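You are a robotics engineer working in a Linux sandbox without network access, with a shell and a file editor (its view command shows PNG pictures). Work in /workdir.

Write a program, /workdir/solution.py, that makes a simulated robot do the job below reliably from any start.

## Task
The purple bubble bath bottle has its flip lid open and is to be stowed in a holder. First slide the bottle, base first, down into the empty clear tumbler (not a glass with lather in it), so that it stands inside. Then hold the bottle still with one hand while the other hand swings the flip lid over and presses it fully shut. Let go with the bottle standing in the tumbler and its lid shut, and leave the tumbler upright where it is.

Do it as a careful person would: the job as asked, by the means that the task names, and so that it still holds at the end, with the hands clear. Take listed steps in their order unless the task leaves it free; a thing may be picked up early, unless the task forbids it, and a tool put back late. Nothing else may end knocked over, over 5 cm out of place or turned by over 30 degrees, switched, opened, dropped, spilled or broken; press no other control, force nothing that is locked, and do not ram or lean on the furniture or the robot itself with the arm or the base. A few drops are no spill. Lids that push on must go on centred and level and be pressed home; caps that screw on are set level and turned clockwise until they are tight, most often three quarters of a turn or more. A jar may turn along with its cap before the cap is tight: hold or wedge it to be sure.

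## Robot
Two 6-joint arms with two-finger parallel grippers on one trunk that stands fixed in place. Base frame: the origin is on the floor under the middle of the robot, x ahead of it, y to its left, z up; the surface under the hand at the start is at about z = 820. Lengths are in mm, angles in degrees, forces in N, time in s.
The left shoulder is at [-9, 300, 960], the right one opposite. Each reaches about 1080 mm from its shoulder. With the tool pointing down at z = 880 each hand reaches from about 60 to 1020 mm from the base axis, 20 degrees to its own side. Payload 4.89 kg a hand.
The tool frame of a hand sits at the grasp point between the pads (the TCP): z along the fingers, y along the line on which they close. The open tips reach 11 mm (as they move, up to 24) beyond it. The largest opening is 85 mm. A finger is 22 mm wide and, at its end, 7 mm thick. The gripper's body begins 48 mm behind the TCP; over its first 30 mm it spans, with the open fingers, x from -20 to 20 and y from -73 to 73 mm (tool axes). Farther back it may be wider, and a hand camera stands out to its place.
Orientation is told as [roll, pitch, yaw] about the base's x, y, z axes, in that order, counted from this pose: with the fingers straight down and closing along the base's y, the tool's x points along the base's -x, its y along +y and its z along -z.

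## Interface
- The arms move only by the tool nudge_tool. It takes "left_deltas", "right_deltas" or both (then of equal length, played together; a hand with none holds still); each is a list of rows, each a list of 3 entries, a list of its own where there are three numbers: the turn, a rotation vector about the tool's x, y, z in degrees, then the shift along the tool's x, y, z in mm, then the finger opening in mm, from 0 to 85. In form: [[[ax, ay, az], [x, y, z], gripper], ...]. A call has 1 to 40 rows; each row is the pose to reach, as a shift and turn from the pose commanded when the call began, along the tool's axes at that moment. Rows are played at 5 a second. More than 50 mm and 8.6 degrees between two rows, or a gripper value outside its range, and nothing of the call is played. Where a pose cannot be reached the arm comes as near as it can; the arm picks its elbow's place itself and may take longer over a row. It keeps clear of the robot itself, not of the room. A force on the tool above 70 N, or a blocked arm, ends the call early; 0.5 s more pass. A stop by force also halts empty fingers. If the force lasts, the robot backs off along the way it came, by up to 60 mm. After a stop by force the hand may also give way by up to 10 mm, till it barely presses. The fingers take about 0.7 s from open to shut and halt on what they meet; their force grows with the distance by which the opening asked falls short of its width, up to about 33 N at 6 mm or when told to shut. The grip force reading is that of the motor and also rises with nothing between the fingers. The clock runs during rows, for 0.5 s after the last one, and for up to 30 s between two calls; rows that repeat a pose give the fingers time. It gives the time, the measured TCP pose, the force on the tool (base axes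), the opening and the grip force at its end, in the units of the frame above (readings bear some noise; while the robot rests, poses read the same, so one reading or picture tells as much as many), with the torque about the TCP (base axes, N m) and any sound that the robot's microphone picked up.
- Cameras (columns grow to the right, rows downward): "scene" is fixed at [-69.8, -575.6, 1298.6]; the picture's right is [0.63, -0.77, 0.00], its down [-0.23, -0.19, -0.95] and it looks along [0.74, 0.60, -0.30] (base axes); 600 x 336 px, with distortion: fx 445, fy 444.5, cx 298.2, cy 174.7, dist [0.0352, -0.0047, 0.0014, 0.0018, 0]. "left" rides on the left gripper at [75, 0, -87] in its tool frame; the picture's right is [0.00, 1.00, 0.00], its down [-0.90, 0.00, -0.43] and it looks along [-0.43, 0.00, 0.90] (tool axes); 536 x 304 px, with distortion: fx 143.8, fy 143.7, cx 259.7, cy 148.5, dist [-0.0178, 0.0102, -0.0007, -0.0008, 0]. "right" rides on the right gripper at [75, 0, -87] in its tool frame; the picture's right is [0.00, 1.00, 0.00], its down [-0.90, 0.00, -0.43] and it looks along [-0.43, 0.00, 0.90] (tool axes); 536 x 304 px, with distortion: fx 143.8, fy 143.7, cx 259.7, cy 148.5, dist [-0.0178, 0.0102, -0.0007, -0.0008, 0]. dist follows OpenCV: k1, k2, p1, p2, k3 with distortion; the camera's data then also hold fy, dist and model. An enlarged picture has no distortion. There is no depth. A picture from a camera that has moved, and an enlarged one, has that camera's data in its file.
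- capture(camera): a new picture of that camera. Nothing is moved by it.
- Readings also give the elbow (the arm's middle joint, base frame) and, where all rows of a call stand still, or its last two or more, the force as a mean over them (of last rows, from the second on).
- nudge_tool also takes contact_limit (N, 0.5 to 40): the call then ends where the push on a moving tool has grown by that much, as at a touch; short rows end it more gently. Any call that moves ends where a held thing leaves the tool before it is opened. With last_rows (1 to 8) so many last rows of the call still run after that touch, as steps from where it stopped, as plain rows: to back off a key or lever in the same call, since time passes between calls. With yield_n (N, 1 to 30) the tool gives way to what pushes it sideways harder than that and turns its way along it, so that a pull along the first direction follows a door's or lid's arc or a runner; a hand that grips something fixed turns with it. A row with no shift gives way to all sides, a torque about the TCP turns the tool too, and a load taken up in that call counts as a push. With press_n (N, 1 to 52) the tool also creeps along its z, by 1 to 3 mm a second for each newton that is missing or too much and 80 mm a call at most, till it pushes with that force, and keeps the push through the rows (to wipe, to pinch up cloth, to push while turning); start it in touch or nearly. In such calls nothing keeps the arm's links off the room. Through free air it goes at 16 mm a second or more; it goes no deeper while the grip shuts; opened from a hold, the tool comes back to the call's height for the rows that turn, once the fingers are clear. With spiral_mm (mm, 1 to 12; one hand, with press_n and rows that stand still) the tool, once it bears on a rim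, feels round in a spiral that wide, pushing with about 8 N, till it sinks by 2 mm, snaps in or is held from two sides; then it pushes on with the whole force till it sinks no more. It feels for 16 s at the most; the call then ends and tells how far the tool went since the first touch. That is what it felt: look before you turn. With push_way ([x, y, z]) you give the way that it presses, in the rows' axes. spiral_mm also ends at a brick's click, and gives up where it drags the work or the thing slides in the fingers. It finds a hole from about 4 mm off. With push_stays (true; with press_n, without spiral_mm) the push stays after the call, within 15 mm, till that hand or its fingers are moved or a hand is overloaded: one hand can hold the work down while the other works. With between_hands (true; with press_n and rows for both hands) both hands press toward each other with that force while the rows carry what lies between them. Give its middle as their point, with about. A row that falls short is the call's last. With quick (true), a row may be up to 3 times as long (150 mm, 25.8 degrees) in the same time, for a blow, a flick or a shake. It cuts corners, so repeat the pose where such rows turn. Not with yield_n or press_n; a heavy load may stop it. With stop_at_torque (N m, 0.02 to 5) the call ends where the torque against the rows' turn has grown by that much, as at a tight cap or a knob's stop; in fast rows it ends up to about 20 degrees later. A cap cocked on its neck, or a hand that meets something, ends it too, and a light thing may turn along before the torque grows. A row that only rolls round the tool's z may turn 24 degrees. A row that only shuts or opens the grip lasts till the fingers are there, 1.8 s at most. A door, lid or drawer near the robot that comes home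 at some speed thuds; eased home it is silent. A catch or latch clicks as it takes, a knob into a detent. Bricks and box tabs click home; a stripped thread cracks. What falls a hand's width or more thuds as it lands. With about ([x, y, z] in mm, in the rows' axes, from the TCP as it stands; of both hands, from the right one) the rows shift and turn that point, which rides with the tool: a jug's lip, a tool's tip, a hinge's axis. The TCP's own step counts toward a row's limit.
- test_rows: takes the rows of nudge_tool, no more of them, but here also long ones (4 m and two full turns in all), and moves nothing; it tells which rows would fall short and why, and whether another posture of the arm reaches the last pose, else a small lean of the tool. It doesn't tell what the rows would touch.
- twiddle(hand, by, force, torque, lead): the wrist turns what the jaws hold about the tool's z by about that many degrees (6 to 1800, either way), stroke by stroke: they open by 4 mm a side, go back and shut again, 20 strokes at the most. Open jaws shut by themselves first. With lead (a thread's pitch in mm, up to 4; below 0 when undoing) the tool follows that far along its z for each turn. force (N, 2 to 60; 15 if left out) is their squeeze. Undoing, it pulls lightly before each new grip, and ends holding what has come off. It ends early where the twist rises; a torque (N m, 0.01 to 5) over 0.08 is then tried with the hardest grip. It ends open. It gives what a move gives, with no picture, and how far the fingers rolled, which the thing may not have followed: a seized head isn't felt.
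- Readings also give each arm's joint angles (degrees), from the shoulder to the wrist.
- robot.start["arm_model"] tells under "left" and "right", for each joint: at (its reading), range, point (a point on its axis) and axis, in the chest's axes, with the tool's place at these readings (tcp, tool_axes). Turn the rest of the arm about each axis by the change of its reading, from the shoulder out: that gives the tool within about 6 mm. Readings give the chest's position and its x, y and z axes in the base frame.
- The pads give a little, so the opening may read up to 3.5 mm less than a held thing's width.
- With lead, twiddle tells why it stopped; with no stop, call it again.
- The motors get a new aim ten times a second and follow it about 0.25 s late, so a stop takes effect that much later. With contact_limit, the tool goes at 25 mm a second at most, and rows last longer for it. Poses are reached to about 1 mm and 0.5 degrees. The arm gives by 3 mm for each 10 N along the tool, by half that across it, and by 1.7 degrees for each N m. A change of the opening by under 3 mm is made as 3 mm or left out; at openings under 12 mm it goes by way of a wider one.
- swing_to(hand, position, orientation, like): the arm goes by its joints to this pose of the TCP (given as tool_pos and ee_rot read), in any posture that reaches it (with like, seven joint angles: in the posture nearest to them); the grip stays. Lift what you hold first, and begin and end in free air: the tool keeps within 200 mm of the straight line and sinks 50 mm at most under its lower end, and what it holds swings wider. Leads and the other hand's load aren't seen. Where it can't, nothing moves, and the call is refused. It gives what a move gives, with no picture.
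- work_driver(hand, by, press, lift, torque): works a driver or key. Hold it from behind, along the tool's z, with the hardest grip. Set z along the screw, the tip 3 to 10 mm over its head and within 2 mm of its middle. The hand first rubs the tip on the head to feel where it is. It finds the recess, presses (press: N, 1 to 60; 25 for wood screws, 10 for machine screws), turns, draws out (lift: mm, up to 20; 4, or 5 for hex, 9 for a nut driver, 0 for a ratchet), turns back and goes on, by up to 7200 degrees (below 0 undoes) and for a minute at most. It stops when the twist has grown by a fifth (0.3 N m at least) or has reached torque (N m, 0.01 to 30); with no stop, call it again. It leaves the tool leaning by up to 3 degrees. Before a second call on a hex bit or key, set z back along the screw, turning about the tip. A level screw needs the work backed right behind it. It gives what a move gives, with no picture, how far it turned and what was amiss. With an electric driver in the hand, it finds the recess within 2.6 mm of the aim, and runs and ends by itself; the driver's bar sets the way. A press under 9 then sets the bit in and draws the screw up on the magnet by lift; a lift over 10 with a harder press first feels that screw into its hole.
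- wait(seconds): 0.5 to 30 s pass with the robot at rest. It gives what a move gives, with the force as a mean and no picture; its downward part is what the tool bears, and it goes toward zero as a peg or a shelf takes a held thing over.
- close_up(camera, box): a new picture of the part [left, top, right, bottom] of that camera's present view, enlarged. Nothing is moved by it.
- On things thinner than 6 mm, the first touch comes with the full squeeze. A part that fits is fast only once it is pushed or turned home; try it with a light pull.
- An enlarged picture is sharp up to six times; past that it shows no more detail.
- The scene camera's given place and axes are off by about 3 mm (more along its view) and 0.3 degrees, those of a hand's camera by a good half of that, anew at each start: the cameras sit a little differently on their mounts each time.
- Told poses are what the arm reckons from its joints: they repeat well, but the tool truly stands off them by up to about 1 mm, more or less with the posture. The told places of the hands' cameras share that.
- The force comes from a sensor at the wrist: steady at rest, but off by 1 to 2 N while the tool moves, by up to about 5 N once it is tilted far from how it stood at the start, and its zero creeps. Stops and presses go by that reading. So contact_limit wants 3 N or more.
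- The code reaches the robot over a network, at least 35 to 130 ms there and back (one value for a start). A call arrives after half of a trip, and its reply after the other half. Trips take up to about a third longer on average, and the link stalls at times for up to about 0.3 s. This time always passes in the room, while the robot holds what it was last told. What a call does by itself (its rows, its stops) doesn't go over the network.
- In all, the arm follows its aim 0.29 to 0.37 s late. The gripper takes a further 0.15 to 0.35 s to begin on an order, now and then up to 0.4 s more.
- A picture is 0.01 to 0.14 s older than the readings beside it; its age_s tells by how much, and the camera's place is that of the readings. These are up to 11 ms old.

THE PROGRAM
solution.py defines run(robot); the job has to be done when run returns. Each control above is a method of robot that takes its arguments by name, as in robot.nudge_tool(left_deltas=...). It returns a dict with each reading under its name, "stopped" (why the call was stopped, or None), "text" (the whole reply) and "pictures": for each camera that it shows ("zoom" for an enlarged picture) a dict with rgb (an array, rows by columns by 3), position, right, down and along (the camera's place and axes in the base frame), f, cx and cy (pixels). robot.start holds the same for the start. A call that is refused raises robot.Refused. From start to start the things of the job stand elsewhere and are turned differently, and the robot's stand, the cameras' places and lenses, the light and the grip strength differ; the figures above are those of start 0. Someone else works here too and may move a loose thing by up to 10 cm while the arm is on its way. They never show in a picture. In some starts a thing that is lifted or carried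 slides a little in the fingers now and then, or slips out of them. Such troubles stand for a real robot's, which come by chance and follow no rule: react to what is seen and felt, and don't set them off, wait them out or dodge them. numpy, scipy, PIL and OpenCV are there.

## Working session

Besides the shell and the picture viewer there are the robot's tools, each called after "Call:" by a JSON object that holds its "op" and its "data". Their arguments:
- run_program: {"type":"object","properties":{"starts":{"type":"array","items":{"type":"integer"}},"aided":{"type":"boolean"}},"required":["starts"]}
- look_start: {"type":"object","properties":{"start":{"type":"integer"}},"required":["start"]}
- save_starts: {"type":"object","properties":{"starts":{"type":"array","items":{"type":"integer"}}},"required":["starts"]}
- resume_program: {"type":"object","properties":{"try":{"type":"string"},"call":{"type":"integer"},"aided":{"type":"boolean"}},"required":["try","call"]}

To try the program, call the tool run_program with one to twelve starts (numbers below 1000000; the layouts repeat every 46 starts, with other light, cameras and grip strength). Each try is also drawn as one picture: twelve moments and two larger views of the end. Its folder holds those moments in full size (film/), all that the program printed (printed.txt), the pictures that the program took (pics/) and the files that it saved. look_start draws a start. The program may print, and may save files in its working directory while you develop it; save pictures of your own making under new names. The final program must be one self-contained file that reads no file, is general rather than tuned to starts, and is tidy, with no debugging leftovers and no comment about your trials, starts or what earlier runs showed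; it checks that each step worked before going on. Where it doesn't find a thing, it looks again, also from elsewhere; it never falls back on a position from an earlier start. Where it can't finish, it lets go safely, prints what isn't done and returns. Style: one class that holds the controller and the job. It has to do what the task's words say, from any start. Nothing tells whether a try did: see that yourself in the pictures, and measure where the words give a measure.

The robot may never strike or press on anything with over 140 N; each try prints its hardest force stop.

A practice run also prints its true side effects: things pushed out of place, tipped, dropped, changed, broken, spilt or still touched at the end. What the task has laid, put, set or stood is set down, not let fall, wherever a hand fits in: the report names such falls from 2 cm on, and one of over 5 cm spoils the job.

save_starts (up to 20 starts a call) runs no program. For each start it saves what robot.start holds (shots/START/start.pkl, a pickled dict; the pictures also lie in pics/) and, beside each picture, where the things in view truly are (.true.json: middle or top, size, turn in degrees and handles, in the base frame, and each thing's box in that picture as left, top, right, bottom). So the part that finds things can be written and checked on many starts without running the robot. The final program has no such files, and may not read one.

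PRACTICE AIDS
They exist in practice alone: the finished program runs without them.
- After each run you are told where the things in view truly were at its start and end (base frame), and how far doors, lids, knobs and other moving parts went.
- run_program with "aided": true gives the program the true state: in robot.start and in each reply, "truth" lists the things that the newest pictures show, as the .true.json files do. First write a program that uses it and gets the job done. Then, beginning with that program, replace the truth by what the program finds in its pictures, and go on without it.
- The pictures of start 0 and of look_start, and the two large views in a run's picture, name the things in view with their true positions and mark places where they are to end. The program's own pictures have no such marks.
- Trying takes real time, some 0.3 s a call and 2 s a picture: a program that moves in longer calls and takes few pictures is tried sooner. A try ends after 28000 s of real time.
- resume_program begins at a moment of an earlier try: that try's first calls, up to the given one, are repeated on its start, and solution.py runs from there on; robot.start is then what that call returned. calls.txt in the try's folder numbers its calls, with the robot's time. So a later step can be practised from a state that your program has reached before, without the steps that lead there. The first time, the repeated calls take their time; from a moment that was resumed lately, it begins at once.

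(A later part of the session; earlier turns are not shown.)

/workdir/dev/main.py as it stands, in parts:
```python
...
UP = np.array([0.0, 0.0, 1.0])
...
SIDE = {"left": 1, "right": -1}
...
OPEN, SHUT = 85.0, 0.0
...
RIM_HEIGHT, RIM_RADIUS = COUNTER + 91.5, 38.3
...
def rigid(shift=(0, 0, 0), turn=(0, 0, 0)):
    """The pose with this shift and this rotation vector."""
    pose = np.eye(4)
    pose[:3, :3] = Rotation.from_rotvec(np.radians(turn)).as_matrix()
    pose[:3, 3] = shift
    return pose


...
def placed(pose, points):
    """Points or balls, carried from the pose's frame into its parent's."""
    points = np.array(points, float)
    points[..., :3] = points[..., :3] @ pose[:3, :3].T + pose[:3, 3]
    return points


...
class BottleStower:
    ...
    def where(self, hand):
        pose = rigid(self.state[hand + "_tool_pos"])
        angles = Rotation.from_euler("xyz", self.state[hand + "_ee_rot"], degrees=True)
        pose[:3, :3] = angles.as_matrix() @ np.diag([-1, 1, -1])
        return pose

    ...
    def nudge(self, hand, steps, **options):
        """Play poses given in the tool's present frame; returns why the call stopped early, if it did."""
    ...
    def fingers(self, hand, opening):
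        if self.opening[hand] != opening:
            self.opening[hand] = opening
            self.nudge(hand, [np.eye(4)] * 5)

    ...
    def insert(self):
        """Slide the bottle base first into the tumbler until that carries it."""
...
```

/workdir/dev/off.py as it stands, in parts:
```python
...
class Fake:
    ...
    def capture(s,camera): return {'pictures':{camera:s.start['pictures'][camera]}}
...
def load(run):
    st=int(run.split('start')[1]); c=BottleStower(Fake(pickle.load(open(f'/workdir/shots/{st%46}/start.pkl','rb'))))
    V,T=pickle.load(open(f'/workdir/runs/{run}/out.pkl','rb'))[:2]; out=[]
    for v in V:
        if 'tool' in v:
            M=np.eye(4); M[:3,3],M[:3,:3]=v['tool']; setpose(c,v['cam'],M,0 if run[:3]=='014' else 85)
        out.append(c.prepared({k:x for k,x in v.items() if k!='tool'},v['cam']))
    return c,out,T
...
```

```bash
cd /workdir; for r in runs/018_start*; do echo $r; grep -E "press_n', 'push_way', 'about|seat|clear_hands" $r/log.txt | cut -c1-170 | tail -5; done 2>/dev/null | head -70
```

```text
runs/018_start1
#115 t205 r510 clear_hands B [829.1, 49.5, 841.3] yaw -36 tilt 90.5 err [1.9, -0.7, -0.5] -0 ttilt 90 Terr [-3.2, -2.4] lid 15/7
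#159 t290 r686 clear_hands B [829.6, 49.2, 841.2] yaw -36 tilt 90.3 err [2.0, -0.7, -0.2] 0 ttilt 90 Terr [-3.1, -2.5] lid 0/7
#203 t371 r890 clear_hands B [829.7, 49.3, 841.1] yaw -36 tilt 90.5 err [2.1, -0.7, -0.6] 0 ttilt 90 Terr [-3.6, -2.6] lid 0/7
#247 t455 r1090 clear_hands B [829.6, 49.1, 841.0] yaw -36 tilt 90.4 err [2.1, -0.8, -0.6] 0 ttilt 90 Terr [-3.5, -2.4] lid 0/7
#291 t537 r1372 clear_hands B [829.8, 49.4, 841.2] yaw -36 tilt 90.5 err [2.2, -0.5, -0.6] 0 ttilt 90 Terr [-3.0, -2.3] lid 0/7
runs/018_start11
     #86 left ['press_n', 'push_way', 'about'] [401.0, -272.8, 963.4] F [-0.5, 0.2, 17.4] gap 40.8  []
     #87 left ['press_n', 'push_way', 'about'] [400.6, -272.6, 961.8] F [-0.3, 0.4, 17.7] gap 40.8  []
     #88 left ['press_n', 'push_way', 'about'] [400.7, -272.6, 960.7] F [-2.1, 1.2, 16.1] gap 40.4  []
#88 t152 r385 seat B [405.2, -274.1, 855.3] yaw 145 tilt 1.2 err [-0.5, 0.4, 0.0] 0 ttilt 1 Terr [0.3, 1.7] lid 110/110 grip [2.5, 0.7, 105.4] gap 40.4
#113 t194 r476 clear_hands B [405.8, -273.5, 856.0] yaw 146 tilt 1.1 err [1.1, 0.4, 0.7] 1 ttilt 1 Terr [-0.7, 1.7] lid 0/-0
runs/018_start2
#115 t212 r565 clear_hands B [751.6, -13.2, 842.5] yaw -108 tilt 90.4 err [2.1, -1.0, 0.9] 0 ttilt 90 Terr [-0.9, -1.0] lid 0/0
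#159 t304 r771 clear_hands B [751.4, -14.3, 842.0] yaw -108 tilt 90.3 err [2.0, -2.0, 0.6] 0 ttilt 90 Terr [-2.2, -1.4] lid 0/0
#204 t388 r993 clear_hands B [751.2, -12.9, 842.0] yaw -108 tilt 90.5 err [1.7, -1.0, 0.1] 0 ttilt 90 Terr [-1.2, -1.6] lid 0/0
#248 t474 r1276 clear_hands B [751.3, -13.8, 842.4] yaw -108 tilt 90.3 err [1.8, -1.8, 0.9] 0 ttilt 90 Terr [-2.3, -1.6] lid 0/0
#292 t562 r1577 clear_hands B [751.3, -13.8, 842.2] yaw -108 tilt 90.3 err [1.7, -1.9, 0.8] -0 ttilt 90 Terr [-1.8, -1.3] lid 0/0
runs/018_start24
     #83 left ['press_n', 'push_way', 'about'] [849.7, 201.5, 964.3] F [2.2, -2.7, 16.7] gap 40.8  []
     #84 left ['press_n', 'push_way', 'about'] [849.9, 200.5, 962.7] F [1.8, -1.0, 16.9] gap 40.8  []
     #85 left ['press_n', 'push_way', 'about'] [850.2, 201.4, 961.9] F [2.9, -2.4, 18.9] gap 40.8  []
#85 t147 r381 seat B [852.4, 199.3, 855.0] yaw 156 tilt 0.8 err [0.1, -2.7, -0.3] 0 ttilt 1 Terr [1.7, -2.8] lid 110/110 grip [4.2, -1.8, 106.8] gap 40.8
#111 t186 r463 clear_hands B [850.6, 199.6, 855.2] yaw 155 tilt 4.4 err [0.4, -2.7, 0.6] -1 ttilt 4 Terr [2.7, -2.8] lid 0/-0
runs/018_start28
     #86 left ['press_n', 'push_way', 'about'] [661.0, -92.4, 962.0] F [3.0, 0.7, 18.1] gap 40.5  []
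     #87 left ['press_n', 'push_way', 'about'] [661.1, -92.3, 960.8] F [3.3, -0.7, 16.8] gap 40.5  []
     #88 left ['press_n', 'push_way', 'about'] [660.9, -92.5, 960.3] F [3.5, -0.8, 17.8] gap 40.5  []
#88 t158 r439 seat B [662.9, -94.5, 855.0] yaw 134 tilt 0.6 err [0.1, -0.3, -0.3] 0 ttilt 1 Terr [-0.4, 0.1] lid 110/110 grip [2.0, -0.5, 105.3] gap 40.5
#113 t194 r525 clear_hands B [664.1, -94.3, 853.8] yaw 134 tilt 0.7 err [1.0, -0.8, -1.5] -0 ttilt 1 Terr [0.6, 0.1] lid 0/-0
runs/018_start3
     #84 right ['press_n', 'push_way', 'about'] [507.3, -127.1, 996.1] F [-0.2, -1.0, 18.0] gap 41.2  []
     #85 right ['press_n', 'push_way', 'about'] [507.8, -128.1, 995.6] F [0.1, -1.3, 18.1] gap 41.2  []
#85 t145 r396 seat B [513.2, -125.8, 856.7] yaw -168 tilt 1.3 err [-0.6, -1.6, 0.4] 1 ttilt 1 Terr [0.4, -1.8] lid 110/111 grip [3.9, -1.4, 138.9] gap 41.2
#128 t203 r527 clear_hands B [511.2, -126.1, 856.3] yaw -171 tilt 2.0 err [-0.6, -1.2, -1.0] -1 ttilt 2 Terr [0.4, -1.8] lid 0/-0
#128 t203 r527 clear_hands B [511.2, -126.1, 856.3] yaw -171 tilt 2.0 err [-0.6, -1.2, -1.0] -1 ttilt 2 Terr [0.4, -1.8] lid 0/-0
runs/018_start4
     #83 left ['press_n', 'push_way', 'about'] [388.3, -413.3, 964.0] F [-0.4, 0.1, 16.9] gap 40.8  []
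     #84 left ['press_n', 'push_way', 'about'] [387.8, -413.2, 962.9] F [-1.1, 0.8, 17.9] gap 40.8  []
     #85 left ['press_n', 'push_way', 'about'] [387.8, -413.2, 961.9] F [0.2, 0.4, 18.2] gap 40.8  []
#85 t141 r387 seat B [388.8, -416.7, 855.3] yaw 109 tilt 0.6 err [-1.3, 4.1, -0.0] 1 ttilt 0 Terr [-1.2, 3.7] lid 110/110 grip [2.7, 0.0, 106.7] gap 40.8
#111 t179 r476 clear_hands B [389.1, -417.0, 856.8] yaw 109 tilt 0.1 err [-1.0, 2.9, 1.5] -0 ttilt 0 Terr [-1.2, 3.7] lid 0/-0
runs/018_start5
     #86 right ['press_n', 'push_way', 'about'] [349.2, 279.0, 981.8] F [1.6, 2.4, 15.0] gap 41.2  []
     #87 right ['press_n', 'push_way', 'about'] [349.6, 279.2, 974.6] F [1.0, 2.8, 16.0] gap 41.2  []
     #88 right ['press_n', 'push_way', 'about'] [349.4, 278.7, 968.2] F [1.4, 1.5, 15.5] gap 40.8  []
#88 t148 r378 seat B [353.1, 285.7, 833.9] yaw -107 tilt 1.3 err [-0.1, -0.0, -21.4] 1 ttilt 1 Terr [0.4, -1.1] lid 110/110 grip [4.8, -0.5, 134.4] gap 40.8
#114 t194 r477 clear_hands B [353.9, 283.7, 853.6] yaw -109 tilt 2.0 err [0.2, -0.9, -0.8] -1 ttilt 2 Terr [0.4, -1.1] lid 0/-0
runs/018_start6
     #82 left ['press_n', 'push_way', 'about'] [502.2, -107.2, 962.8] F [-1.1, 2.5, 16.8] gap 40.9  []
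     #83 left ['press_n', 'push_way', 'about'] [502.2, -107.1, 961.4] F [-2.3, 2.3, 16.2] gap 40.9  []
     #84 left ['press_n', 'push_way', 'about'] [501.9, -107.1, 960.7] F [-0.6, 1.3, 16.1] gap 40.9  []
#84 t150 r387 seat B [506.5, -110.6, 853.6] yaw 132 tilt 0.6 err [-3.4, 3.8, -0.7] 1 ttilt 1 Terr [-1.5, 3.3] lid 110/110 grip [4.6, 0.6, 107.1] gap 40.9
#109 t188 r467 clear_hands B [507.1, -109.3, 853.9] yaw 131 tilt 0.7 err [-2.2, 3.7, -0.4] 0 ttilt 1 Terr [-1.5, 3.3] lid 0/-0
runs/018_start7
     #90 right ['press_n', 'push_way', 'about'] [530.5, -156.2, 963.6] F [-1.6, -2.0, 17.3] gap 40.6  []
     #91 right ['press_n', 'push_way', 'about'] [530.9, -157.0, 962.6] F [0.2, -0.5, 16.2] gap 40.6  []
     #92 right ['press_n', 'push_way', 'about'] [530.9, -155.9, 962.0] F [-0.6, -1.6, 18.5] gap 40.6  []
#92 t153 r426 seat B [521.5, -158.3, 855.4] yaw 12 tilt 0.1 err [-1.3, -0.5, 0.1] -0 ttilt 0 Terr [-0.2, -1.1] lid 110/110 grip [9.6, 0.7, 106.6] gap 40.6
#116 t188 r513 clear_hands B [522.8, -158.2, 853.8] yaw 11 tilt 0.9 err [1.2, -0.5, -1.5] -1 ttilt 1 Terr [-0.2, -1.1] lid 0/-0
runs/018_start8
     #82 right ['press_n', 'push_way', 'about'] [428.1, 400.1, 963.5] F [-3.4, -2.4, 16.5] gap 40.9  []
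     #83 right ['press_n', 'push_way', 'about'] [428.2, 400.0, 962.0] F [-3.4, -2.9, 16.9] gap 40.9  []
     #84 right ['press_n', 'push_way', 'about'] [428.2, 399.4, 960.7] F [-2.0, -2.8, 16.7] gap 40.9  []
#84 t143 r363 seat B [429.9, 403.8, 853.9] yaw -121 tilt 1.0 err [-0.6, -0.7, -1.4] -0 ttilt 1 Terr [0.3, -1.2] lid 110/110 grip [2.8, 0.4, 106.9] gap 40.9
#110 t182 r446 clear_hands B [431.3, 405.3, 854.6] yaw -122 tilt 0.9 err [1.2, 0.6, -0.7] -1 ttilt 1 Terr [0.3, -1.2] lid 0/-0
runs/018_start9
     #82 left ['press_n', 'push_way', 'about'] [531.6, -277.7, 965.0] F [3.2, -0.5, 15.7] gap 40.9  []
     #83 left ['press_n', 'push_way', 'about'] [531.5, -277.7, 964.1] F [3.4, -1.9, 18.0] gap 40.9  []
     #84 left ['press_n', 'push_way', 'about'] [531.6, -277.6, 963.4] F [2.1, -0.2, 17.9] gap 40.9  []
```

View /workdir/runs/020_start8/film.png

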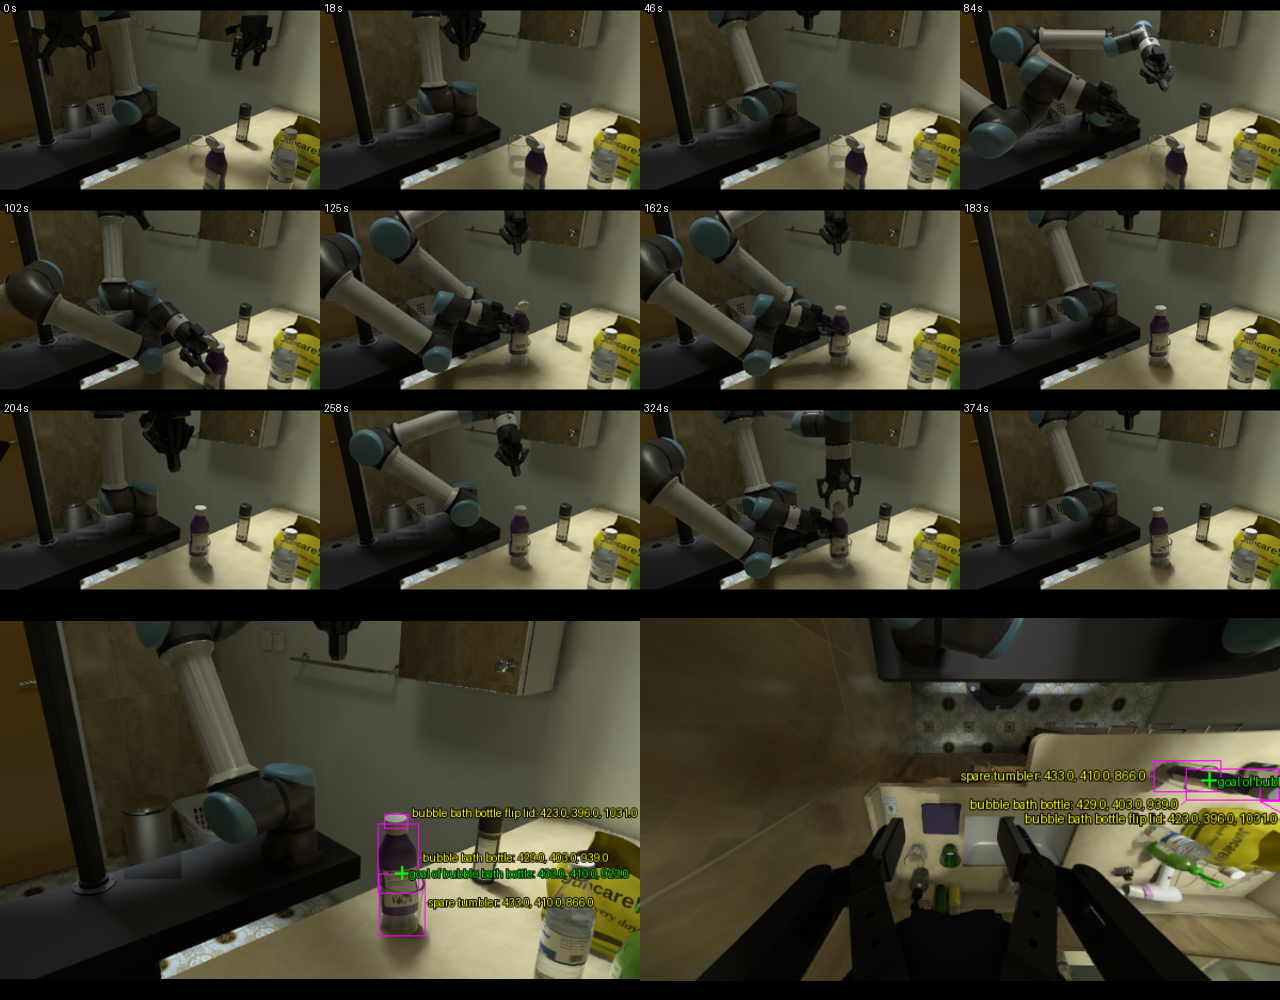

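```bash
cd /workdir; python - <<'E'
import pickle,glob,json,numpy as np
d=pickle.load(open('runs/020_start8/fits.pkl','rb'))
for k,v in d[-1]['truth'].items():
    if 'bubble' in k or 'tumbler' in k: print(k, {a:b for a,b in v.items() if a not in('box','boxes')})
print()
for f in sorted(glob.glob('runs/0*/fits.pkl')):
    try: d=pickle.load(open(f,'rb'))
    except Exception as e: continue
    if not d: continue
    seq=[]
    for e in d:
        t=e.get('truth',{})
        b=t.get('bubble bath bottle'); u=t.get('spare tumbler')
        if b and u and np.hypot(*(np.subtract(b['centre'],u['centre'])[:2]))<15 and b['centre'][2]<975:
            seq.append((b['centre'][2],b['tilt'])); rel=(b['yaw']-u['yaw'])
    if seq: print(f.split('/')[1], 'rel yaw',round(rel%360), 'first',seq[0],'last',seq[-1])
E
ls shots | head -3; ls shots/*/pics 2>/dev/null | head -8
```

```text
bubble bath bottle {'name': 'bubble bath bottle', 'centre': [429.0, 403.0, 939.0], 'size': [68.0, 42.0, 175.0], 'yaw': -122.0, 'tilt': 6, 'foot_top_z': [848.0, 1029.0]}
spare tumbler {'name': 'spare tumbler', 'centre': [433.0, 410.0, 866.0], 'size': [80.0, 78.0, 92.0], 'yaw': -156.0, 'tilt': 0, 'foot_top_z': [820.0, 912.0]}
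bubble bath bottle flip lid {'name': 'bubble bath bottle flip lid', 'centre': [423.0, 396.0, 1031.0], 'handles': [[406.0, 407.0, 1027.0]], 'moves': 'turns', 'axis': [0.53, 0.84, 0.1], 'pivot': [440.0, 385.0, 1027.0], 'now': -0.0, 'shut_open': [0.0, 150.0]}

016_start29 rel yaw 164 first (952.0, 0) last (943.0, 1)
017_start0 rel yaw 249 first (948.0, 0) last (943.0, 0)
017_start10 rel yaw 197 first (950.0, 0) last (943.0, 0)
017_start16 rel yaw 71 first (952.0, 1) last (944.0, 1)
017_start24 rel yaw 350 first (951.0, 1) last (942.0, 0)
017_start32 rel yaw 315 first (952.0, 0) last (944.0, 0)
018_start11 rel yaw 214 first (950.0, 0) last (943.0, 1)
018_start24 rel yaw 352 first (951.0, 1) last (942.0, 4)
018_start28 rel yaw 8 first (949.0, 0) last (943.0, 1)
018_start3 rel yaw 352 first (951.0, 1) last (945.0, 2)
018_start4 rel yaw 94 first (951.0, 1) last (943.0, 0)
018_start5 rel yaw 352 first (949.0, 1) last (942.0, 2)
018_start6 rel yaw 8 first (950.0, 0) last (942.0, 1)
018_start7 rel yaw 164 first (951.0, 1) last (943.0, 1)
018_start8 rel yaw 37 first (951.0, 0) last (943.0, 1)
018_start9 rel yaw 32 first (952.0, 1) last (944.0, 2)
019_start1 rel yaw 7 first (951.0, 0) last (944.0, 0)
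020_start8 rel yaw 34 first (943.0, 1) last (939.0, 6)
0
1
10
shots/0/pics:
000_left.json
000_left.png
000_left.true.json
000_right.json
000_right.png
000_right.true.json
000_scene.json
```

```bash
cd /workdir; ls runs | tr '\n' ' '; echo; for r in runs/00[3-9]* runs/01[0-3]*; do echo "== $r $(grep -c . $r/printed.txt)"; grep -ciE "press_n|rock|twist" $r/solution.py; done 2>/dev/null | paste - - | head -30; ls dev
```

```text
003_start0 004_start0 005_start6 006_start0 007_start1 007_start29 008_start29 009_start29 010_start20 011_start29 012_start29 013_start10 013_start12 013_start16 013_start18 013_start21 013_start31 013_start4 013_start9 014_start10 014_start14 014_start16 014_start19 014_start2 014_start23 014_start26 014_start3 015_start16 016_start29 017_start0 017_start10 017_start16 017_start24 017_start28 017_start32 018_start1 018_start11 018_start2 018_start24 018_start28 018_start3 018_start4 018_start5 018_start6 018_start7 018_start8 018_start9 019_start1 020_start8 
== runs/003_start0 20	0
== runs/004_start0 97	0
== runs/005_start6 4	0
== runs/006_start0 38	1
== runs/007_start1 19	1
== runs/007_start29 19	1
== runs/008_start29 	== runs/009_start29 23
1	== runs/010_start20 0
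0	== runs/011_start29 9
1	== runs/012_start29 8
2	== runs/013_start10 0
0	== runs/013_start12 0
0	== runs/013_start16 0
0	== runs/013_start18 0
0	== runs/013_start21 0
0	== runs/013_start31 0
0	== runs/013_start4 0
0	== runs/013_start9 0
0	
calib.py
cl.py
cloud013_start10.pkl
cloud013_start31.pkl
cloud014_start10.pkl
cloud014_start3.pkl
cloud10.pkl
cloud16.pkl
cloud2.pkl
cloud3.pkl
collect.py
common.py
data.py
diag.py
ed.py
exp1.py
fit.py
kin.py
kin_body.py
lie.py
main.py
main_017.py
main_018.py
mc.py
mk.sh
mont.py
off.py
p1.py
rect.py
st.py
summ.py
t1.py
t2.py
unwrap.py
wrap.py
```

```bash
cd /workdir; for r in 006_start0 009_start29 011_start29 012_start29; do echo "== $r"; cut -c1-200 runs/$r/printed.txt | tail -24; done; tail -32 runs/012_start29/solution.py | cut -c1-190
```

```text
== 006_start0
   closer 26.7 [528.6, -193.0, 1055.1] F [0.2, 0.1, 0.2] [0.0, 0.01, 0.0] gap 0.0 26.4 None [] | B [509.0, -205.0, 908.0] -56.0 0 lid 63.3 T [471.0, -252.0, 866.0]
swing20 28.1 [505.7, -200.8, 978.2] F [-0.7, 1.0, 0.2] [0.05, 0.03, 0.07] gap 37.9 32.1 None [] | B [509.0, -205.0, 908.0] -56.0 0 lid 24.0 T [471.0, -252.0, 866.0]
   closer 28.1 [512.2, -203.4, 1041.8] F [0.3, 0.3, 0.3] [-0.05, 0.02, 0.0] gap 0.0 26.9 None [] | B [509.0, -205.0, 908.0] -56.0 0 lid 24.0 T [471.0, -252.0, 866.0]
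swing10 29.2 [505.7, -200.8, 978.2] F [-1.1, 1.3, -0.4] [0.01, 0.02, 0.07] gap 37.9 32.4 None [] | B [509.0, -205.0, 908.0] -56.0 0 lid 12.9 T [471.0, -252.0, 866.0]
   closer 29.2 [509.2, -204.5, 1036.2] F [0.4, 0.0, 0.3] [-0.01, 0.04, 0.0] gap 0.0 26.4 None [] | B [509.0, -205.0, 908.0] -56.0 0 lid 12.9 T [471.0, -252.0, 866.0]
press 30.1 [509.2, -204.6, 1034.3] F [0.3, 0.2, 0.3] [-0.03, 0.04, 0.01] gap 0.0 27.3 None [] | B [509.0, -205.0, 908.0] -56.0 0 lid 10.1 T [471.0, -252.0, 866.0]
     holder [-0.5, 1.2, 0.1]
press 31.0 [509.3, -204.8, 1032.5] F [0.1, -0.5, 0.4] [0.08, 0.0, 0.01] gap 0.0 26.3 None ['heard: click'] | B [509.0, -205.0, 908.0] -56.0 0 lid -0.0 T [471.0, -252.0, 866.0]
     holder [-0.8, 0.7, 0.3]
press 31.9 [509.1, -204.7, 1030.5] F [0.5, -0.1, 0.7] [0.03, 0.06, 0.0] gap 0.0 26.5 None [] | B [509.0, -205.0, 908.0] -56.0 0 lid -0.0 T [471.0, -252.0, 866.0]
     holder [-1.4, 1.3, -0.4]
press 32.8 [509.4, -204.6, 1029.2] F [0.6, -0.7, 2.3] [0.11, 0.1, 0.02] gap 0.0 26.6 None [] | B [509.0, -205.0, 908.0] -56.0 0 lid -0.0 T [471.0, -252.0, 866.0]
     holder [-1.6, 2.2, -0.4]
press 33.7 [509.6, -204.6, 1028.9] F [0.6, -0.8, 5.4] [0.12, 0.14, -0.01] gap 0.0 23.4 None [] | B [509.0, -205.0, 908.0] -56.0 0 lid -0.0 T [471.0, -252.0, 866.0]
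     holder [-1.2, 2.6, -0.7]
press 34.6 [509.7, -204.5, 1028.8] F [-0.7, -0.8, 10.1] [0.11, 0.15, -0.01] gap 0.0 23.2 None [] | B [509.0, -205.0, 908.0] -56.0 0 lid -0.0 T [471.0, -252.0, 866.0]
     holder [-0.9, 2.8, -0.9]
press 35.5 [509.8, -204.4, 1028.7] F [-1.5, -1.0, 14.8] [0.08, 0.19, 0.0] gap 0.0 23.0 None [] | B [509.0, -205.0, 908.0] -56.0 0 lid -0.0 T [471.0, -252.0, 866.0]
     holder [0.1, 2.9, -1.1]
press 36.4 [510.1, -204.3, 1028.8] F [-2.2, -1.1, 19.3] [0.08, 0.22, 0.02] gap 0.0 23.4 None [] | B [509.0, -205.0, 908.0] -56.0 0 lid -0.0 T [471.0, -252.0, 866.0]
     holder [0.5, 4.0, -1.8]
shut 37.5 [509.3, -205.1, 1080.4] F [0.1, 0.1, -0.4] [0.0, 0.0, 0.0] gap 0.0 26.0 None [] | B [509.0, -205.0, 908.0] -56.0 0 lid -0.0 T [471.0, -252.0, 866.0]
shut 37.5 [505.7, -201.3, 978.2] F [-0.8, 0.5, -1.9] [-0.01, -0.06, 0.1] gap 37.9 32.4 None [] | B [509.0, -205.0, 908.0] -56.0 0 lid -0.0 T [471.0, -252.0, 866.0]
end 41.4 [462.3, -141.1, 1029.7] F [-1.8, 0.5, 1.6] [0.09, -0.03, 0.19] gap 85.3 0.1 None [] | B [509.0, -205.0, 908.0] -56.0 0 lid -0.0 T [471.0, -252.0, 866.0]
== 009_start29
start [514.0, -51.6, 987.1] F [-3.0, 1.3, -4.2] [-0.03, -0.22, 0.07] 41.2 False | B [517.0, -55.0, 952.0] -46.0 0 T [516.0, -55.0, 867.0] 110.0 0
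down [513.6, -51.3, 986.7] F [-3.8, 1.9, 1.7] [-0.04, -0.24, 0.09] 41.2 False | B [516.0, -55.0, 951.0] -46.0 0 T [516.0, -55.0, 866.0] 110.0 0
down [513.2, -51.0, 986.7] F [-3.1, 1.6, 5.3] [-0.04, -0.21, 0.05] 41.2 False | B [516.0, -55.0, 951.0] -46.0 0 T [516.0, -55.0, 866.0] 110.0 0
down [513.1, -50.9, 986.5] F [-3.1, 1.6, 7.3] [-0.06, -0.23, 0.04] 41.2 False | B [516.0, -55.0, 951.0] -46.0 0 T [516.0, -55.0, 866.0] 110.0 0
down [513.2, -51.0, 986.3] F [-3.3, 1.1, 9.9] [-0.01, -0.21, 0.07] 41.2 False | B [516.0, -55.0, 951.0] -46.0 0 T [516.0, -55.0, 866.0] 110.0 0
down [513.3, -51.0, 986.0] F [-2.8, 1.3, 12.2] [-0.01, -0.17, 0.02] 41.2 False | B [516.0, -55.0, 951.0] -46.0 0 T [516.0, -55.0, 866.0] 110.0 0
down [513.5, -51.1, 985.5] F [-4.4, 2.3, 16.0] [-0.02, -0.19, 0.06] 41.2 False | B [516.0, -55.0, 950.0] -46.0 0 T [516.0, -55.0, 866.0] 110.0 0
down [513.1, -51.1, 984.8] F [-3.3, 1.6, 17.7] [-0.05, -0.21, 0.02] 41.2 False | B [516.0, -55.0, 950.0] -46.0 0 T [516.0, -55.0, 866.0] 110.0 0
down [513.2, -51.2, 984.3] F [-4.0, 2.1, 19.6] [-0.03, -0.19, 0.03] 41.2 False | B [516.0, -55.0, 949.0] -46.0 0 T [516.0, -55.0, 866.0] 110.0 0
down [513.6, -50.7, 984.0] F [-3.7, 0.2, 21.1] [-0.21, -0.14, 0.01] 41.2 False | B [516.0, -55.0, 949.0] -46.0 0 T [516.0, -55.0, 866.0] 111.0 0
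down [513.3, -50.8, 983.6] F [-3.4, 0.6, 23.0] [-0.18, -0.25, 0.0] 41.2 False | B [516.0, -55.0, 948.0] -46.0 0 T [516.0, -55.0, 866.0] 111.0 0
twist [513.6, -51.1, 982.9] F [-4.3, 1.5, 20.9] [-0.22, -0.26, -0.25] 41.2 False | B [517.0, -55.0, 948.0] -43.0 0 T [516.0, -55.0, 866.0] 114.0 0
twist [513.5, -51.0, 982.5] F [-2.3, -0.2, 19.7] [-0.21, -0.31, -0.22] 41.2 False | B [517.0, -55.0, 947.0] -39.0 0 T [516.0, -55.0, 866.0] 117.0 0
twist [513.1, -51.5, 982.0] F [-3.8, 0.0, 18.2] [-0.2, -0.28, -0.18] 41.2 False | B [517.0, -55.0, 947.0] -35.0 0 T [516.0, -55.0, 866.0] 121.0 0
twist [512.6, -52.1, 981.6] F [-2.3, -0.5, 18.4] [-0.24, -0.29, -0.25] 41.2 False | B [516.0, -55.0, 947.0] -31.0 0 T [516.0, -55.0, 866.0] 125.0 0
twist [512.5, -52.6, 981.4] F [-3.2, 0.0, 15.6] [-0.22, -0.26, -0.26] 41.2 False | B [517.0, -55.0, 946.0] -27.0 0 T [516.0, -55.0, 866.0] 129.0 0
twist [512.8, -52.7, 981.2] F [-2.2, 0.0, 16.9] [-0.07, -0.38, -0.19] 41.2 False | B [517.0, -55.0, 946.0] -23.0 0 T [516.0, -55.0, 866.0] 133.0 0
twist [512.7, -52.8, 980.9] F [-3.3, -0.1, 16.1] [-0.1, -0.5, -0.19] 41.2 False | B [517.0, -55.0, 946.0] -19.0 0 T [516.0, -55.0, 866.0] 137.0 0
twist [512.5, -52.9, 980.7] F [-3.6, -0.5, 16.5] [0.0, -0.4, -0.13] 41.2 False | B [517.0, -54.0, 946.0] -15.0 0 T [516.0, -54.0, 866.0] 141.0 0
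twist [512.5, -53.6, 980.7] F [-2.7, -1.6, 14.1] [0.04, -0.36, -0.06] 41.2 False | B [517.0, -55.0, 946.0] -11.0 0 T [516.0, -54.0, 866.0] 145.0 0
twist [512.2, -53.6, 980.5] F [-2.1, -0.7, 14.7] [-0.04, -0.35, -0.16] 41.2 False | B [517.0, -54.0, 945.0] -7.0 0 T [516.0, -54.0, 866.0] 148.0 0
twist [512.1, -54.1, 980.4] F [-2.2, -1.4, 14.7] [0.1, -0.34, -0.08] 41.2 False | B [517.0, -54.0, 945.0] -3.0 1 T [516.0, -54.0, 866.0] 152.0 0
twist [512.4, -54.6, 980.0] F [-2.3, -1.9, 14.6] [0.02, -0.49, -0.1] 41.2 False | B [517.0, -55.0, 945.0] 1.0 1 T [516.0, -54.0, 866.0] 156.0 0
== 011_start29
start 21.8 [514.0, -51.6, 987.1] F [-3.0, 1.3, -4.2] 41.2 False | B [517.0, -55.0, 952.0] -46.0 0 T [516.0, -55.0, 867.0] 110.0
press 10 25.6 [513.1, -50.9, 985.8] F [-3.0, 1.5, 7.5] 41.2 False | B [516.0, -55.0, 951.0] -46.0 0 T [516.0, -55.0, 866.0] 110.0
press 20 29.3 [513.1, -50.8, 984.4] F [-3.3, 1.4, 16.5] 41.2 False | B [516.0, -55.0, 949.0] -46.0 0 T [516.0, -55.0, 866.0] 110.0
press 30 33.0 [513.2, -50.4, 982.4] F [-3.8, 1.3, 27.1] 41.2 False | B [516.0, -54.0, 947.0] -46.0 0 T [516.0, -55.0, 866.0] 111.0
press 30 36.7 [513.1, -50.7, 980.9] F [-3.2, 2.0, 27.3] 41.2 False | B [516.0, -55.0, 946.0] -47.0 0 T [516.0, -55.0, 866.0] 111.0
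press 40 40.5 [513.5, -50.2, 965.2] F [-3.2, 1.0, 32.0] 40.9 False | B [516.0, -54.0, 944.0] -47.0 1 T [516.0, -55.0, 866.0] 111.0
press 50 44.2 [512.3, -49.9, 922.6] F [-3.4, -2.0, 38.1] 38.8 False | B [516.0, -54.0, 943.0] -47.0 1 T [516.0, -55.0, 866.0] 112.0
open 46.2 [513.2, -50.0, 922.6] F [-1.5, 1.2, 2.5] 87.7 False | B [513.0, -50.0, 944.0] -47.0 1 T [513.0, -51.0, 866.0] 112.0
later 56.8 [513.0, -49.7, 922.7] F [-2.1, 2.1, 2.3] 87.1 False | B [517.0, -44.0, 944.0] -49.0 5 T [513.0, -51.0, 866.0] 112.0
== 012_start29
start 21.8 [514.0, -51.6, 987.1] F [-3.0, 1.3, -4.2] [-0.03, -0.22, 0.07] 41.2 False | B [517.0, -55.0, 952.0] -46.0 0 T [516.0, -55.0, 867.0] 110.0 0
press 25.6 [512.9, -50.8, 984.6] F [-3.3, 1.4, 17.6] [-0.02, -0.16, 0.01] 41.2 False | B [516.0, -55.0, 949.0] -46.0 0 T [516.0, -55.0, 866.0] 110.0 0
rock about wide 32.7 [514.6, -50.8, 980.8] F [-3.5, 0.2, 16.3] [-0.23, -0.34, -0.05] 41.2 False | B [517.0, -55.0, 946.0] -47.0 1 T [516.0, -55.0, 866.0] 111.0 0
rock about wide 39.8 [514.5, -50.7, 978.7] F [-2.1, 0.8, 17.4] [-0.28, -0.18, -0.12] 41.2 False | B [517.0, -55.0, 944.0] -47.0 1 T [516.0, -55.0, 866.0] 112.0 0
rock about narrow 47.0 [513.8, -51.0, 977.3] F [-0.5, -0.3, 15.5] [-0.27, -0.41, -0.04] 41.2 False | B [516.0, -55.0, 944.0] -47.0 1 T [515.0, -55.0, 866.0] 113.0 0
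rock about narrow 54.1 [513.8, -51.2, 975.9] F [-0.5, -0.1, 14.6] [-0.23, -0.36, -0.04] 41.2 False | B [516.0, -55.0, 943.0] -47.0 1 T [515.0, -55.0, 866.0] 114.0 0
open 56.0 [514.0, -51.4, 976.2] F [-2.4, 1.7, 0.7] [-0.12, -0.22, -0.01] 85.2 False | B [516.0, -55.0, 943.0] -47.0 1 T [515.0, -55.0, 866.0] 114.0 0
later 76.7 [514.0, -51.4, 976.2] F [-2.5, 1.6, 1.0] [-0.08, -0.2, 0.0] 85.2 False | B [516.0, -55.0, 943.0] -47.0 1 T [515.0, -55.0, 866.0] 114.0 0
import numpy as np, pickle, time, os
from scipy.spatial.transform import Rotation as Rot
R0=np.diag([-1.,1,-1])
def pose(r,h):
    return np.array(r[h+'_tool_pos']), Rot.from_euler('xyz',r[h+'_ee_rot'],degrees=True).as_matrix()@R0
def rows(p0,Ra,p1,Rb,g,step=30):
    rv=Rot.from_matrix(Ra.T@Rb).as_rotvec(degrees=True); d=Ra.T@(p1-p0)
    n=int(max(1,np.ceil(np.linalg.norm(d)/step),np.ceil(np.linalg.norm(rv)/7)))
    return [[list(rv*k/n),list(d*k/n),g] for k in range(1,n+1)]
def toolR(az,el):
    a,e=np.radians([az,el])
    z=np.array([np.cos(a)*np.cos(e),np.sin(a)*np.cos(e),-np.sin(e)])
    y=np.array([-np.sin(a),np.cos(a),0])
    return np.c_[np.cross(y,z),y,z]
def proj(p,X):
    d=np.array(X)-p['position']; z=d@p['along']
    return np.stack([p['cx']+p['f']*(d@p['right'])/z,p['cy']+p['f']*(d@p['down'])/z],-1)
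def run(robot):
    h='left'; r=robot.start
    def info(tag,r):
        T={t['name']:t for t in robot.capture(camera=h)['truth']}; b=T['bubble bath bottle']; t=T['spare tumbler']
        print(tag,r['t'],r[h+'_tool_pos'],'F',r[h+'_force'],r[h+'_moment'],r[h+'_finger_gap'],bool(r['stopped']),'| B',b['centre'],b['yaw'],b['tilt'],'T',t['centre'],t['yaw'],t['tilt'])
    r=robot.wait(seconds=0.5); info('start',r)
    p,R=pose(r,h); up=R.T@[0,0,1.]; y=np.array([0,1.,0]); w=np.cross(y,up)
    r=robot.nudge_tool(left_deltas=[[[0,0,0],[0,0,0],0]]*15,press_n=20,push_way=list(-up)); info('press',r)
    for name,ax,A in (('wide',w,3),('wide',w,3),('narrow',y,1.5),('narrow',y,1.5)):
        r=robot.nudge_tool(left_deltas=[[list(ax*A*np.sin(k*np.pi/4)),[0,0,0],0] for k in range(1,33)],press_n=20,push_way=list(-up),about=list(np.array([0,0,5.])-105*up)); info('rock about 
    r=robot.nudge_tool(left_deltas=[[[0,0,0],[0,0,0],85]]); info('open',r)
    r=robot.wait(seconds=20); info('later',r)
```

```bash
cd /workdir; python - <<'E'
import json,glob
for f in sorted(glob.glob('shots/0/pics/*.true.json'))[:3]:
    d=json.load(open(f))
    items=d if isinstance(d,list) else d.get('things',d)
    print(f,[t['name'] for t in items])
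    for t in items:
        if 'goal' in t['name'] or 'tumbler' in t['name']: print('  ',t)
E
python - <<'E'
import pickle,numpy as np,cv2,sys
sys.path.insert(0,'/workdir/dev')
ims=[]
for r in ('018_start4','018_start6'):
    d=pickle.load(open(f'/workdir/runs/{r}/fits.pkl','rb'))
    for e in d:
        if e['name']=='check_held' and e['rim'] is not None: last=e; 
    first=[e for e in d if e['name']=='check_held' and e['rim'] is not None][0]
    for e in (first,last):
        for v in e['views']:
            if v['camera']=='scene':
                im=v['rgb']; s=520/im.shape[0]; ims.append(cv2.resize(im,None,fx=s,fy=s)[:520])
cv2.imwrite('/workdir/view/t.png',np.hstack(ims)[...,::-1])
E
```

```text
shots/0/pics/000_left.true.json ['bubble bath bottle', 'spare tumbler', 'bubble bath bottle flip lid', 'white lid']
   {'name': 'spare tumbler', 'centre': [508.0, -206.0, 866.0], 'size': [80.0, 78.0, 92.0], 'yaw': 61.0, 'tilt': 0, 'foot_top_z': [820.0, 912.0], 'box': [161, 129, 195, 158]}
shots/0/pics/000_right.true.json ['bubble bath bottle', 'spare tumbler', 'bubble bath bottle flip lid', 'white lid']
   {'name': 'spare tumbler', 'centre': [508.0, -206.0, 866.0], 'size': [80.0, 78.0, 92.0], 'yaw': 61.0, 'tilt': 0, 'foot_top_z': [820.0, 912.0], 'box': [294, 101, 333, 135]}
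shots/0/pics/000_scene.true.json ['bubble bath bottle', 'spare tumbler', 'bubble bath bottle flip lid', 'white lid']
   {'name': 'spare tumbler', 'centre': [508.0, -206.0, 866.0], 'size': [80.0, 78.0, 92.0], 'yaw': 61.0, 'tilt': 0, 'foot_top_z': [820.0, 912.0], 'box': [320, 255, 367, 324]}
```

View /workdir/view/t.png

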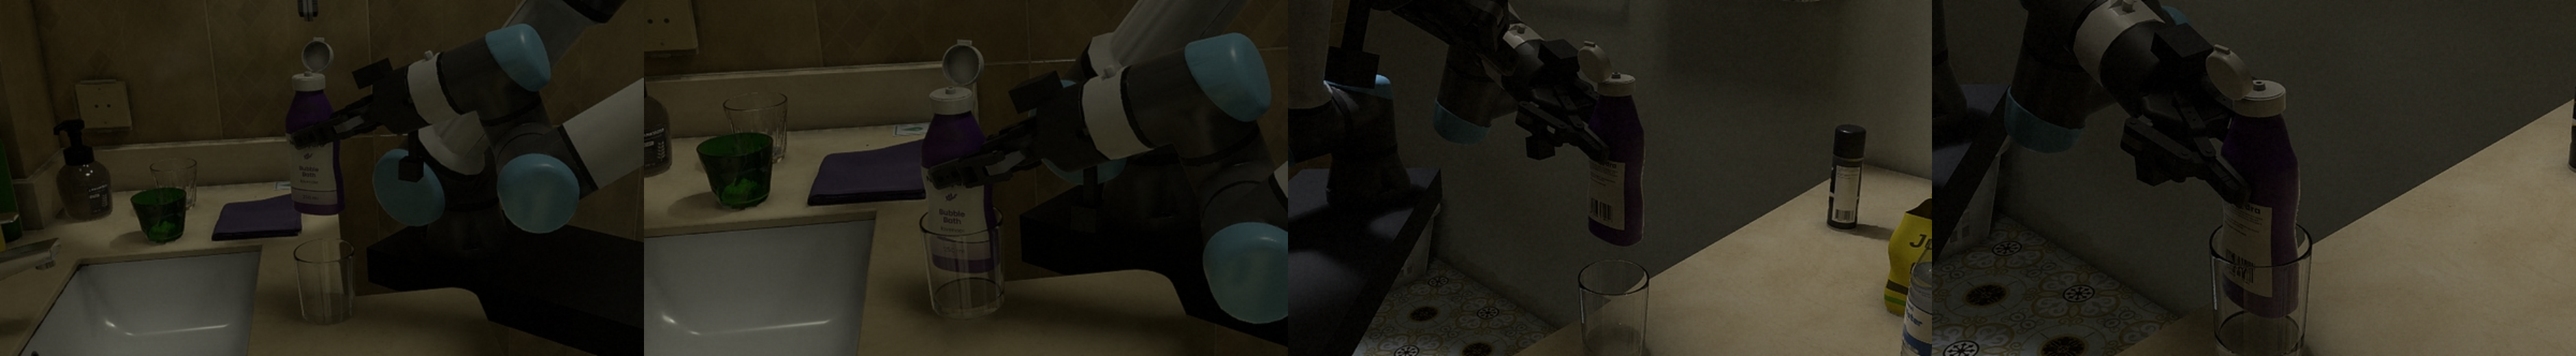

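```bash
cd /workdir; cat dev/mk.sh; grep -n "" runs/018_start6/calls.txt | sed -n '76,86p'; grep -E "^ *#(7[0-9]|8[0-4]) " runs/018_start6/log.txt | cut -c1-200
cat > dev/exp_seat.py <<'E'

# ---------------- experiment
def run(robot):
    c = BottleStower(robot)
    def truth():
        T = {t['name']: t for t in robot.capture(camera='scene')['truth']}
        return T['bubble bath bottle'], T['spare tumbler']
    b, t = truth()
    c.holder = h = min(SIDE, key=lambda s: norm(c.where(s)[:3, 3] - b['centre']))
    c.opening = dict.fromkeys(SIDE, SHUT)
    c.bottle = rigid(np.subtract(b['centre'], 87.7 * UP), b['yaw'] * UP); c.grip = inv(c.bottle) @ c.where(h); c.rim = np.r_[t['centre'][:2], RIM_HEIGHT, RIM_RADIUS]
    def info(tag):
        b, t = truth(); s = c.state
        print(tag, s['t'], s[h + '_tool_pos'], 'F', s[h + '_force'], s[h + '_moment'], s[h + '_finger_gap'], bool(s['stopped']), '| B', b['centre'], b['yaw'], b['tilt'], 'T', t['centre'], t['yaw'], t['tilt'])
    info('start')
    for A, piv, F, ax in PLAN:
        in_tool = inv(c.grip)
        steps = [rigid(turn=A * np.sin(k * np.pi / 4) * in_tool[:3, ax]) for k in range(1, 33)] + [np.eye(4)] * 2
        c.nudge(h, steps, press_n=F, push_way=(-c.where(h)[2, :3]).tolist(), about=placed(in_tool, piv * UP).tolist())
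        info(f'A{A} piv{piv} F{F} ax{ax}')
    c.fingers(h, 70.0); info('open')
    robot.wait(seconds=20); info('later')
E
(cat dev/main.py; echo "PLAN=[(6,18,20,0)]*5+[(9,18,20,0)]*3"; cat dev/exp_seat.py) > solution.py
```

```text
cd /workdir; if [ "$1" = clean ]; then cp dev/main.py solution.py; else cat dev/main.py dev/wrap.py > solution.py; fi; python -m py_compile solution.py; rm -rf __pycache__
76:76 127.4 s close_up
77:77 131.6 s nudge_tool
78:78 131.7 s close_up
79:79 131.8 s close_up
80:80 131.9 s close_up
81:81 136.7 s nudge_tool
82:82 141.1 s nudge_tool
83:83 145.5 s nudge_tool
84:84 149.8 s nudge_tool
85:85 149.9 s close_up
86:86 150.1 s close_up
#72 t125 r325 check_held m 0.52 0.51 0.15 0.52/0.61 B [509.2, -113.7, 964.6] yaw 131 tilt 0.2 err [-2.5, 4.5, 0.3] -1 ttilt 0 Terr [-1.7, -0.7] lid 110/110 grip [4.2, 1.1, 107.3] gap 40.9
#76 t127 r333 check_held m 0.52 0.53 0.18 0.52/0.78 B [506.7, -109.2, 926.5] yaw 132 tilt 0.1 err [-2.2, 4.6, 0.2] -0 ttilt 0 Terr [-3.0, 2.3] lid 110/110 grip [4.4, 1.3, 106.5] gap 40.9
     #77 left ['contact_limit'] [502.6, -107.3, 969.2] F [-0.6, 2.4, -9.4] gap 40.9 stopped in row 16 (left hand): the force on the tool changed by as much as  []
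#80 t132 r346 check_held m 0.48 0.48 0.17 0.47/0.71 B [505.3, -109.2, 862.0] yaw 132 tilt 0.7 err [-3.0, 4.0, -0.3] 0 ttilt 0 Terr [-2.6, 4.1] lid 110/110 grip [4.6, 0.6, 107.1] gap 40.9
     #81 left ['press_n', 'push_way', 'about'] [501.2, -106.9, 964.6] F [-1.9, 2.7, 16.0] gap 40.9  []
     #82 left ['press_n', 'push_way', 'about'] [502.2, -107.2, 962.8] F [-1.1, 2.5, 16.8] gap 40.9  []
     #83 left ['press_n', 'push_way', 'about'] [502.2, -107.1, 961.4] F [-2.3, 2.3, 16.2] gap 40.9  []
     #84 left ['press_n', 'push_way', 'about'] [501.9, -107.1, 960.7] F [-0.6, 1.3, 16.1] gap 40.9  []
#84 t150 r387 seat B [506.5, -110.6, 853.6] yaw 132 tilt 0.6 err [-3.4, 3.8, -0.7] 1 ttilt 1 Terr [-1.5, 3.3] lid 110/110 grip [4.6, 0.6, 107.1] gap 40.9
```

Call:
{"op": "resume_program", "data": {"try": "018_start6", "call": 80, "aided": true}}

```text
start 6: the program ran to its end; ended at 220 s after 25 calls; force stops 0; side effects: spare glass is still touched; picture: runs/021_start6/film.png
truly, at the start (base frame, mm): bubble bath bottle middle [840.0, 58.0, 908.0], turned 127.0 degrees; spare tumbler middle [510.0, -112.0, 866.0], turned 122.0 degrees; bubble bath bottle flip lid middle [816.0, 40.0, 1014.0], turned to 110.0 degrees (shut 0.0, open 150.0); white lid middle [834.0, -205.0, 1030.0], turned -105.0 degrees; water bottle middle [834.0, -205.0, 926.0], turned -105.0 degrees
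truly, at the end (base frame, mm): bubble bath bottle middle [504.0, -112.0, 940.0], turned 136.0 degrees; spare tumbler middle [500.0, -105.0, 866.0], turned 128.0 degrees; bubble bath bottle flip lid middle [490.0, -143.0, 1045.0], turned to 110.7 degrees (shut 0.0, open 150.0); water bottle middle [834.0, -205.0, 926.0], turned -105.0 degrees; white lid middle [834.0, -205.0, 1030.0], turned -105.0 degrees
truly, parts that move: bubble bath bottle flip lid turns from 0 (shut) to 150 (open) degrees: 110 at the start, 110 to 110.7 on the way, 110.7 at the end; wall cabinet mirror door turns from 0 (shut) to 105 (open) degrees: 0 at the start, 0 to 0 on the way, 0 at the end; dish soap pump slides from 0 (shut) to 15 (open) mm: -0 at the start, -0 to -0 on the way, -0 at the end; top right drawer slides from 0 (shut) to 380 (open) mm: 0 at the start, 0 to 0 on the way, 0 at the end; top left drawer slides from 0 (shut) to 380 (open) mm: 0 at the start, 0 to 0 on the way, 0 at the end
start 131.9 [502.7, -107.2, 970.0] F [-1.0, 2.4, -9.7] [-0.57, -0.37, -0.18] 40.9 False | B [509.0, -114.0, 951.0] 132.0 0 T [510.0, -113.0, 867.0] 122.0 2
A6 piv18 F20 ax0 140.0 [501.5, -107.2, 961.7] F [-1.8, 1.7, 16.6] [-0.84, -0.49, -0.17] 40.9 False | B [508.0, -114.0, 944.0] 132.0 1 T [509.0, -113.0, 866.0] 122.0 0
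A6 piv18 F20 ax0 147.7 [501.3, -107.5, 957.8] F [-2.0, 3.4, 16.5] [-0.85, -0.52, -0.27] 40.3 False | B [508.0, -114.0, 942.0] 132.0 1 T [509.0, -113.0, 866.0] 123.0 0
A6 piv18 F20 ax0 155.4 [501.3, -107.4, 953.6] F [-1.7, 2.0, 17.7] [-0.87, -0.47, -0.25] 40.3 False | B [508.0, -114.0, 941.0] 132.0 1 T [509.0, -113.0, 866.0] 123.0 0
A6 piv18 F20 ax0 163.1 [501.1, -107.6, 949.5] F [-1.8, 1.6, 17.5] [-0.82, -0.52, -0.16] 40.0 False | B [508.0, -115.0, 940.0] 132.0 1 T [509.0, -113.0, 866.0] 123.0 0
A6 piv18 F20 ax0 170.8 [500.8, -107.9, 944.5] F [-2.5, 0.5, 17.7] [-0.79, -0.42, -0.11] 39.6 False | B [508.0, -115.0, 940.0] 132.0 2 T [509.0, -113.0, 866.0] 123.0 0
A9 piv18 F20 ax0 178.5 [502.1, -108.2, 934.7] F [0.7, -3.3, 16.6] [-0.75, -0.43, -0.13] 39.2 False | B [509.0, -116.0, 939.0] 132.0 3 T [509.0, -112.0, 866.0] 124.0 0
A9 piv18 F20 ax0 186.9 [502.0, -107.2, 926.3] F [1.2, 1.8, 15.5] [-0.78, -0.63, 0.02] 38.3 False | B [510.0, -116.0, 938.0] 133.0 6 T [506.0, -108.0, 866.0] 125.0 0
A9 piv18 F20 ax0 194.6 [500.6, -106.4, 922.6] F [-1.5, 7.3, 14.5] [-0.76, -0.67, -0.2] 38.3 False | B [508.0, -115.0, 937.0] 133.0 6 T [504.0, -107.0, 866.0] 125.0 0
open 198.9 [501.1, -106.4, 923.2] F [0.5, 2.2, -2.4] [-0.64, -0.48, -0.22] 71.6 False | B [505.0, -112.0, 938.0] 136.0 6 T [500.0, -105.0, 866.0] 128.0 0
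later 198.9 [501.1, -106.4, 923.2] F [0.5, 2.2, -2.4] [-0.64, -0.48, -0.22] 71.6 False | B [504.0, -112.0, 940.0] 136.0 6 T [500.0, -105.0, 866.0] 128.0 0
```

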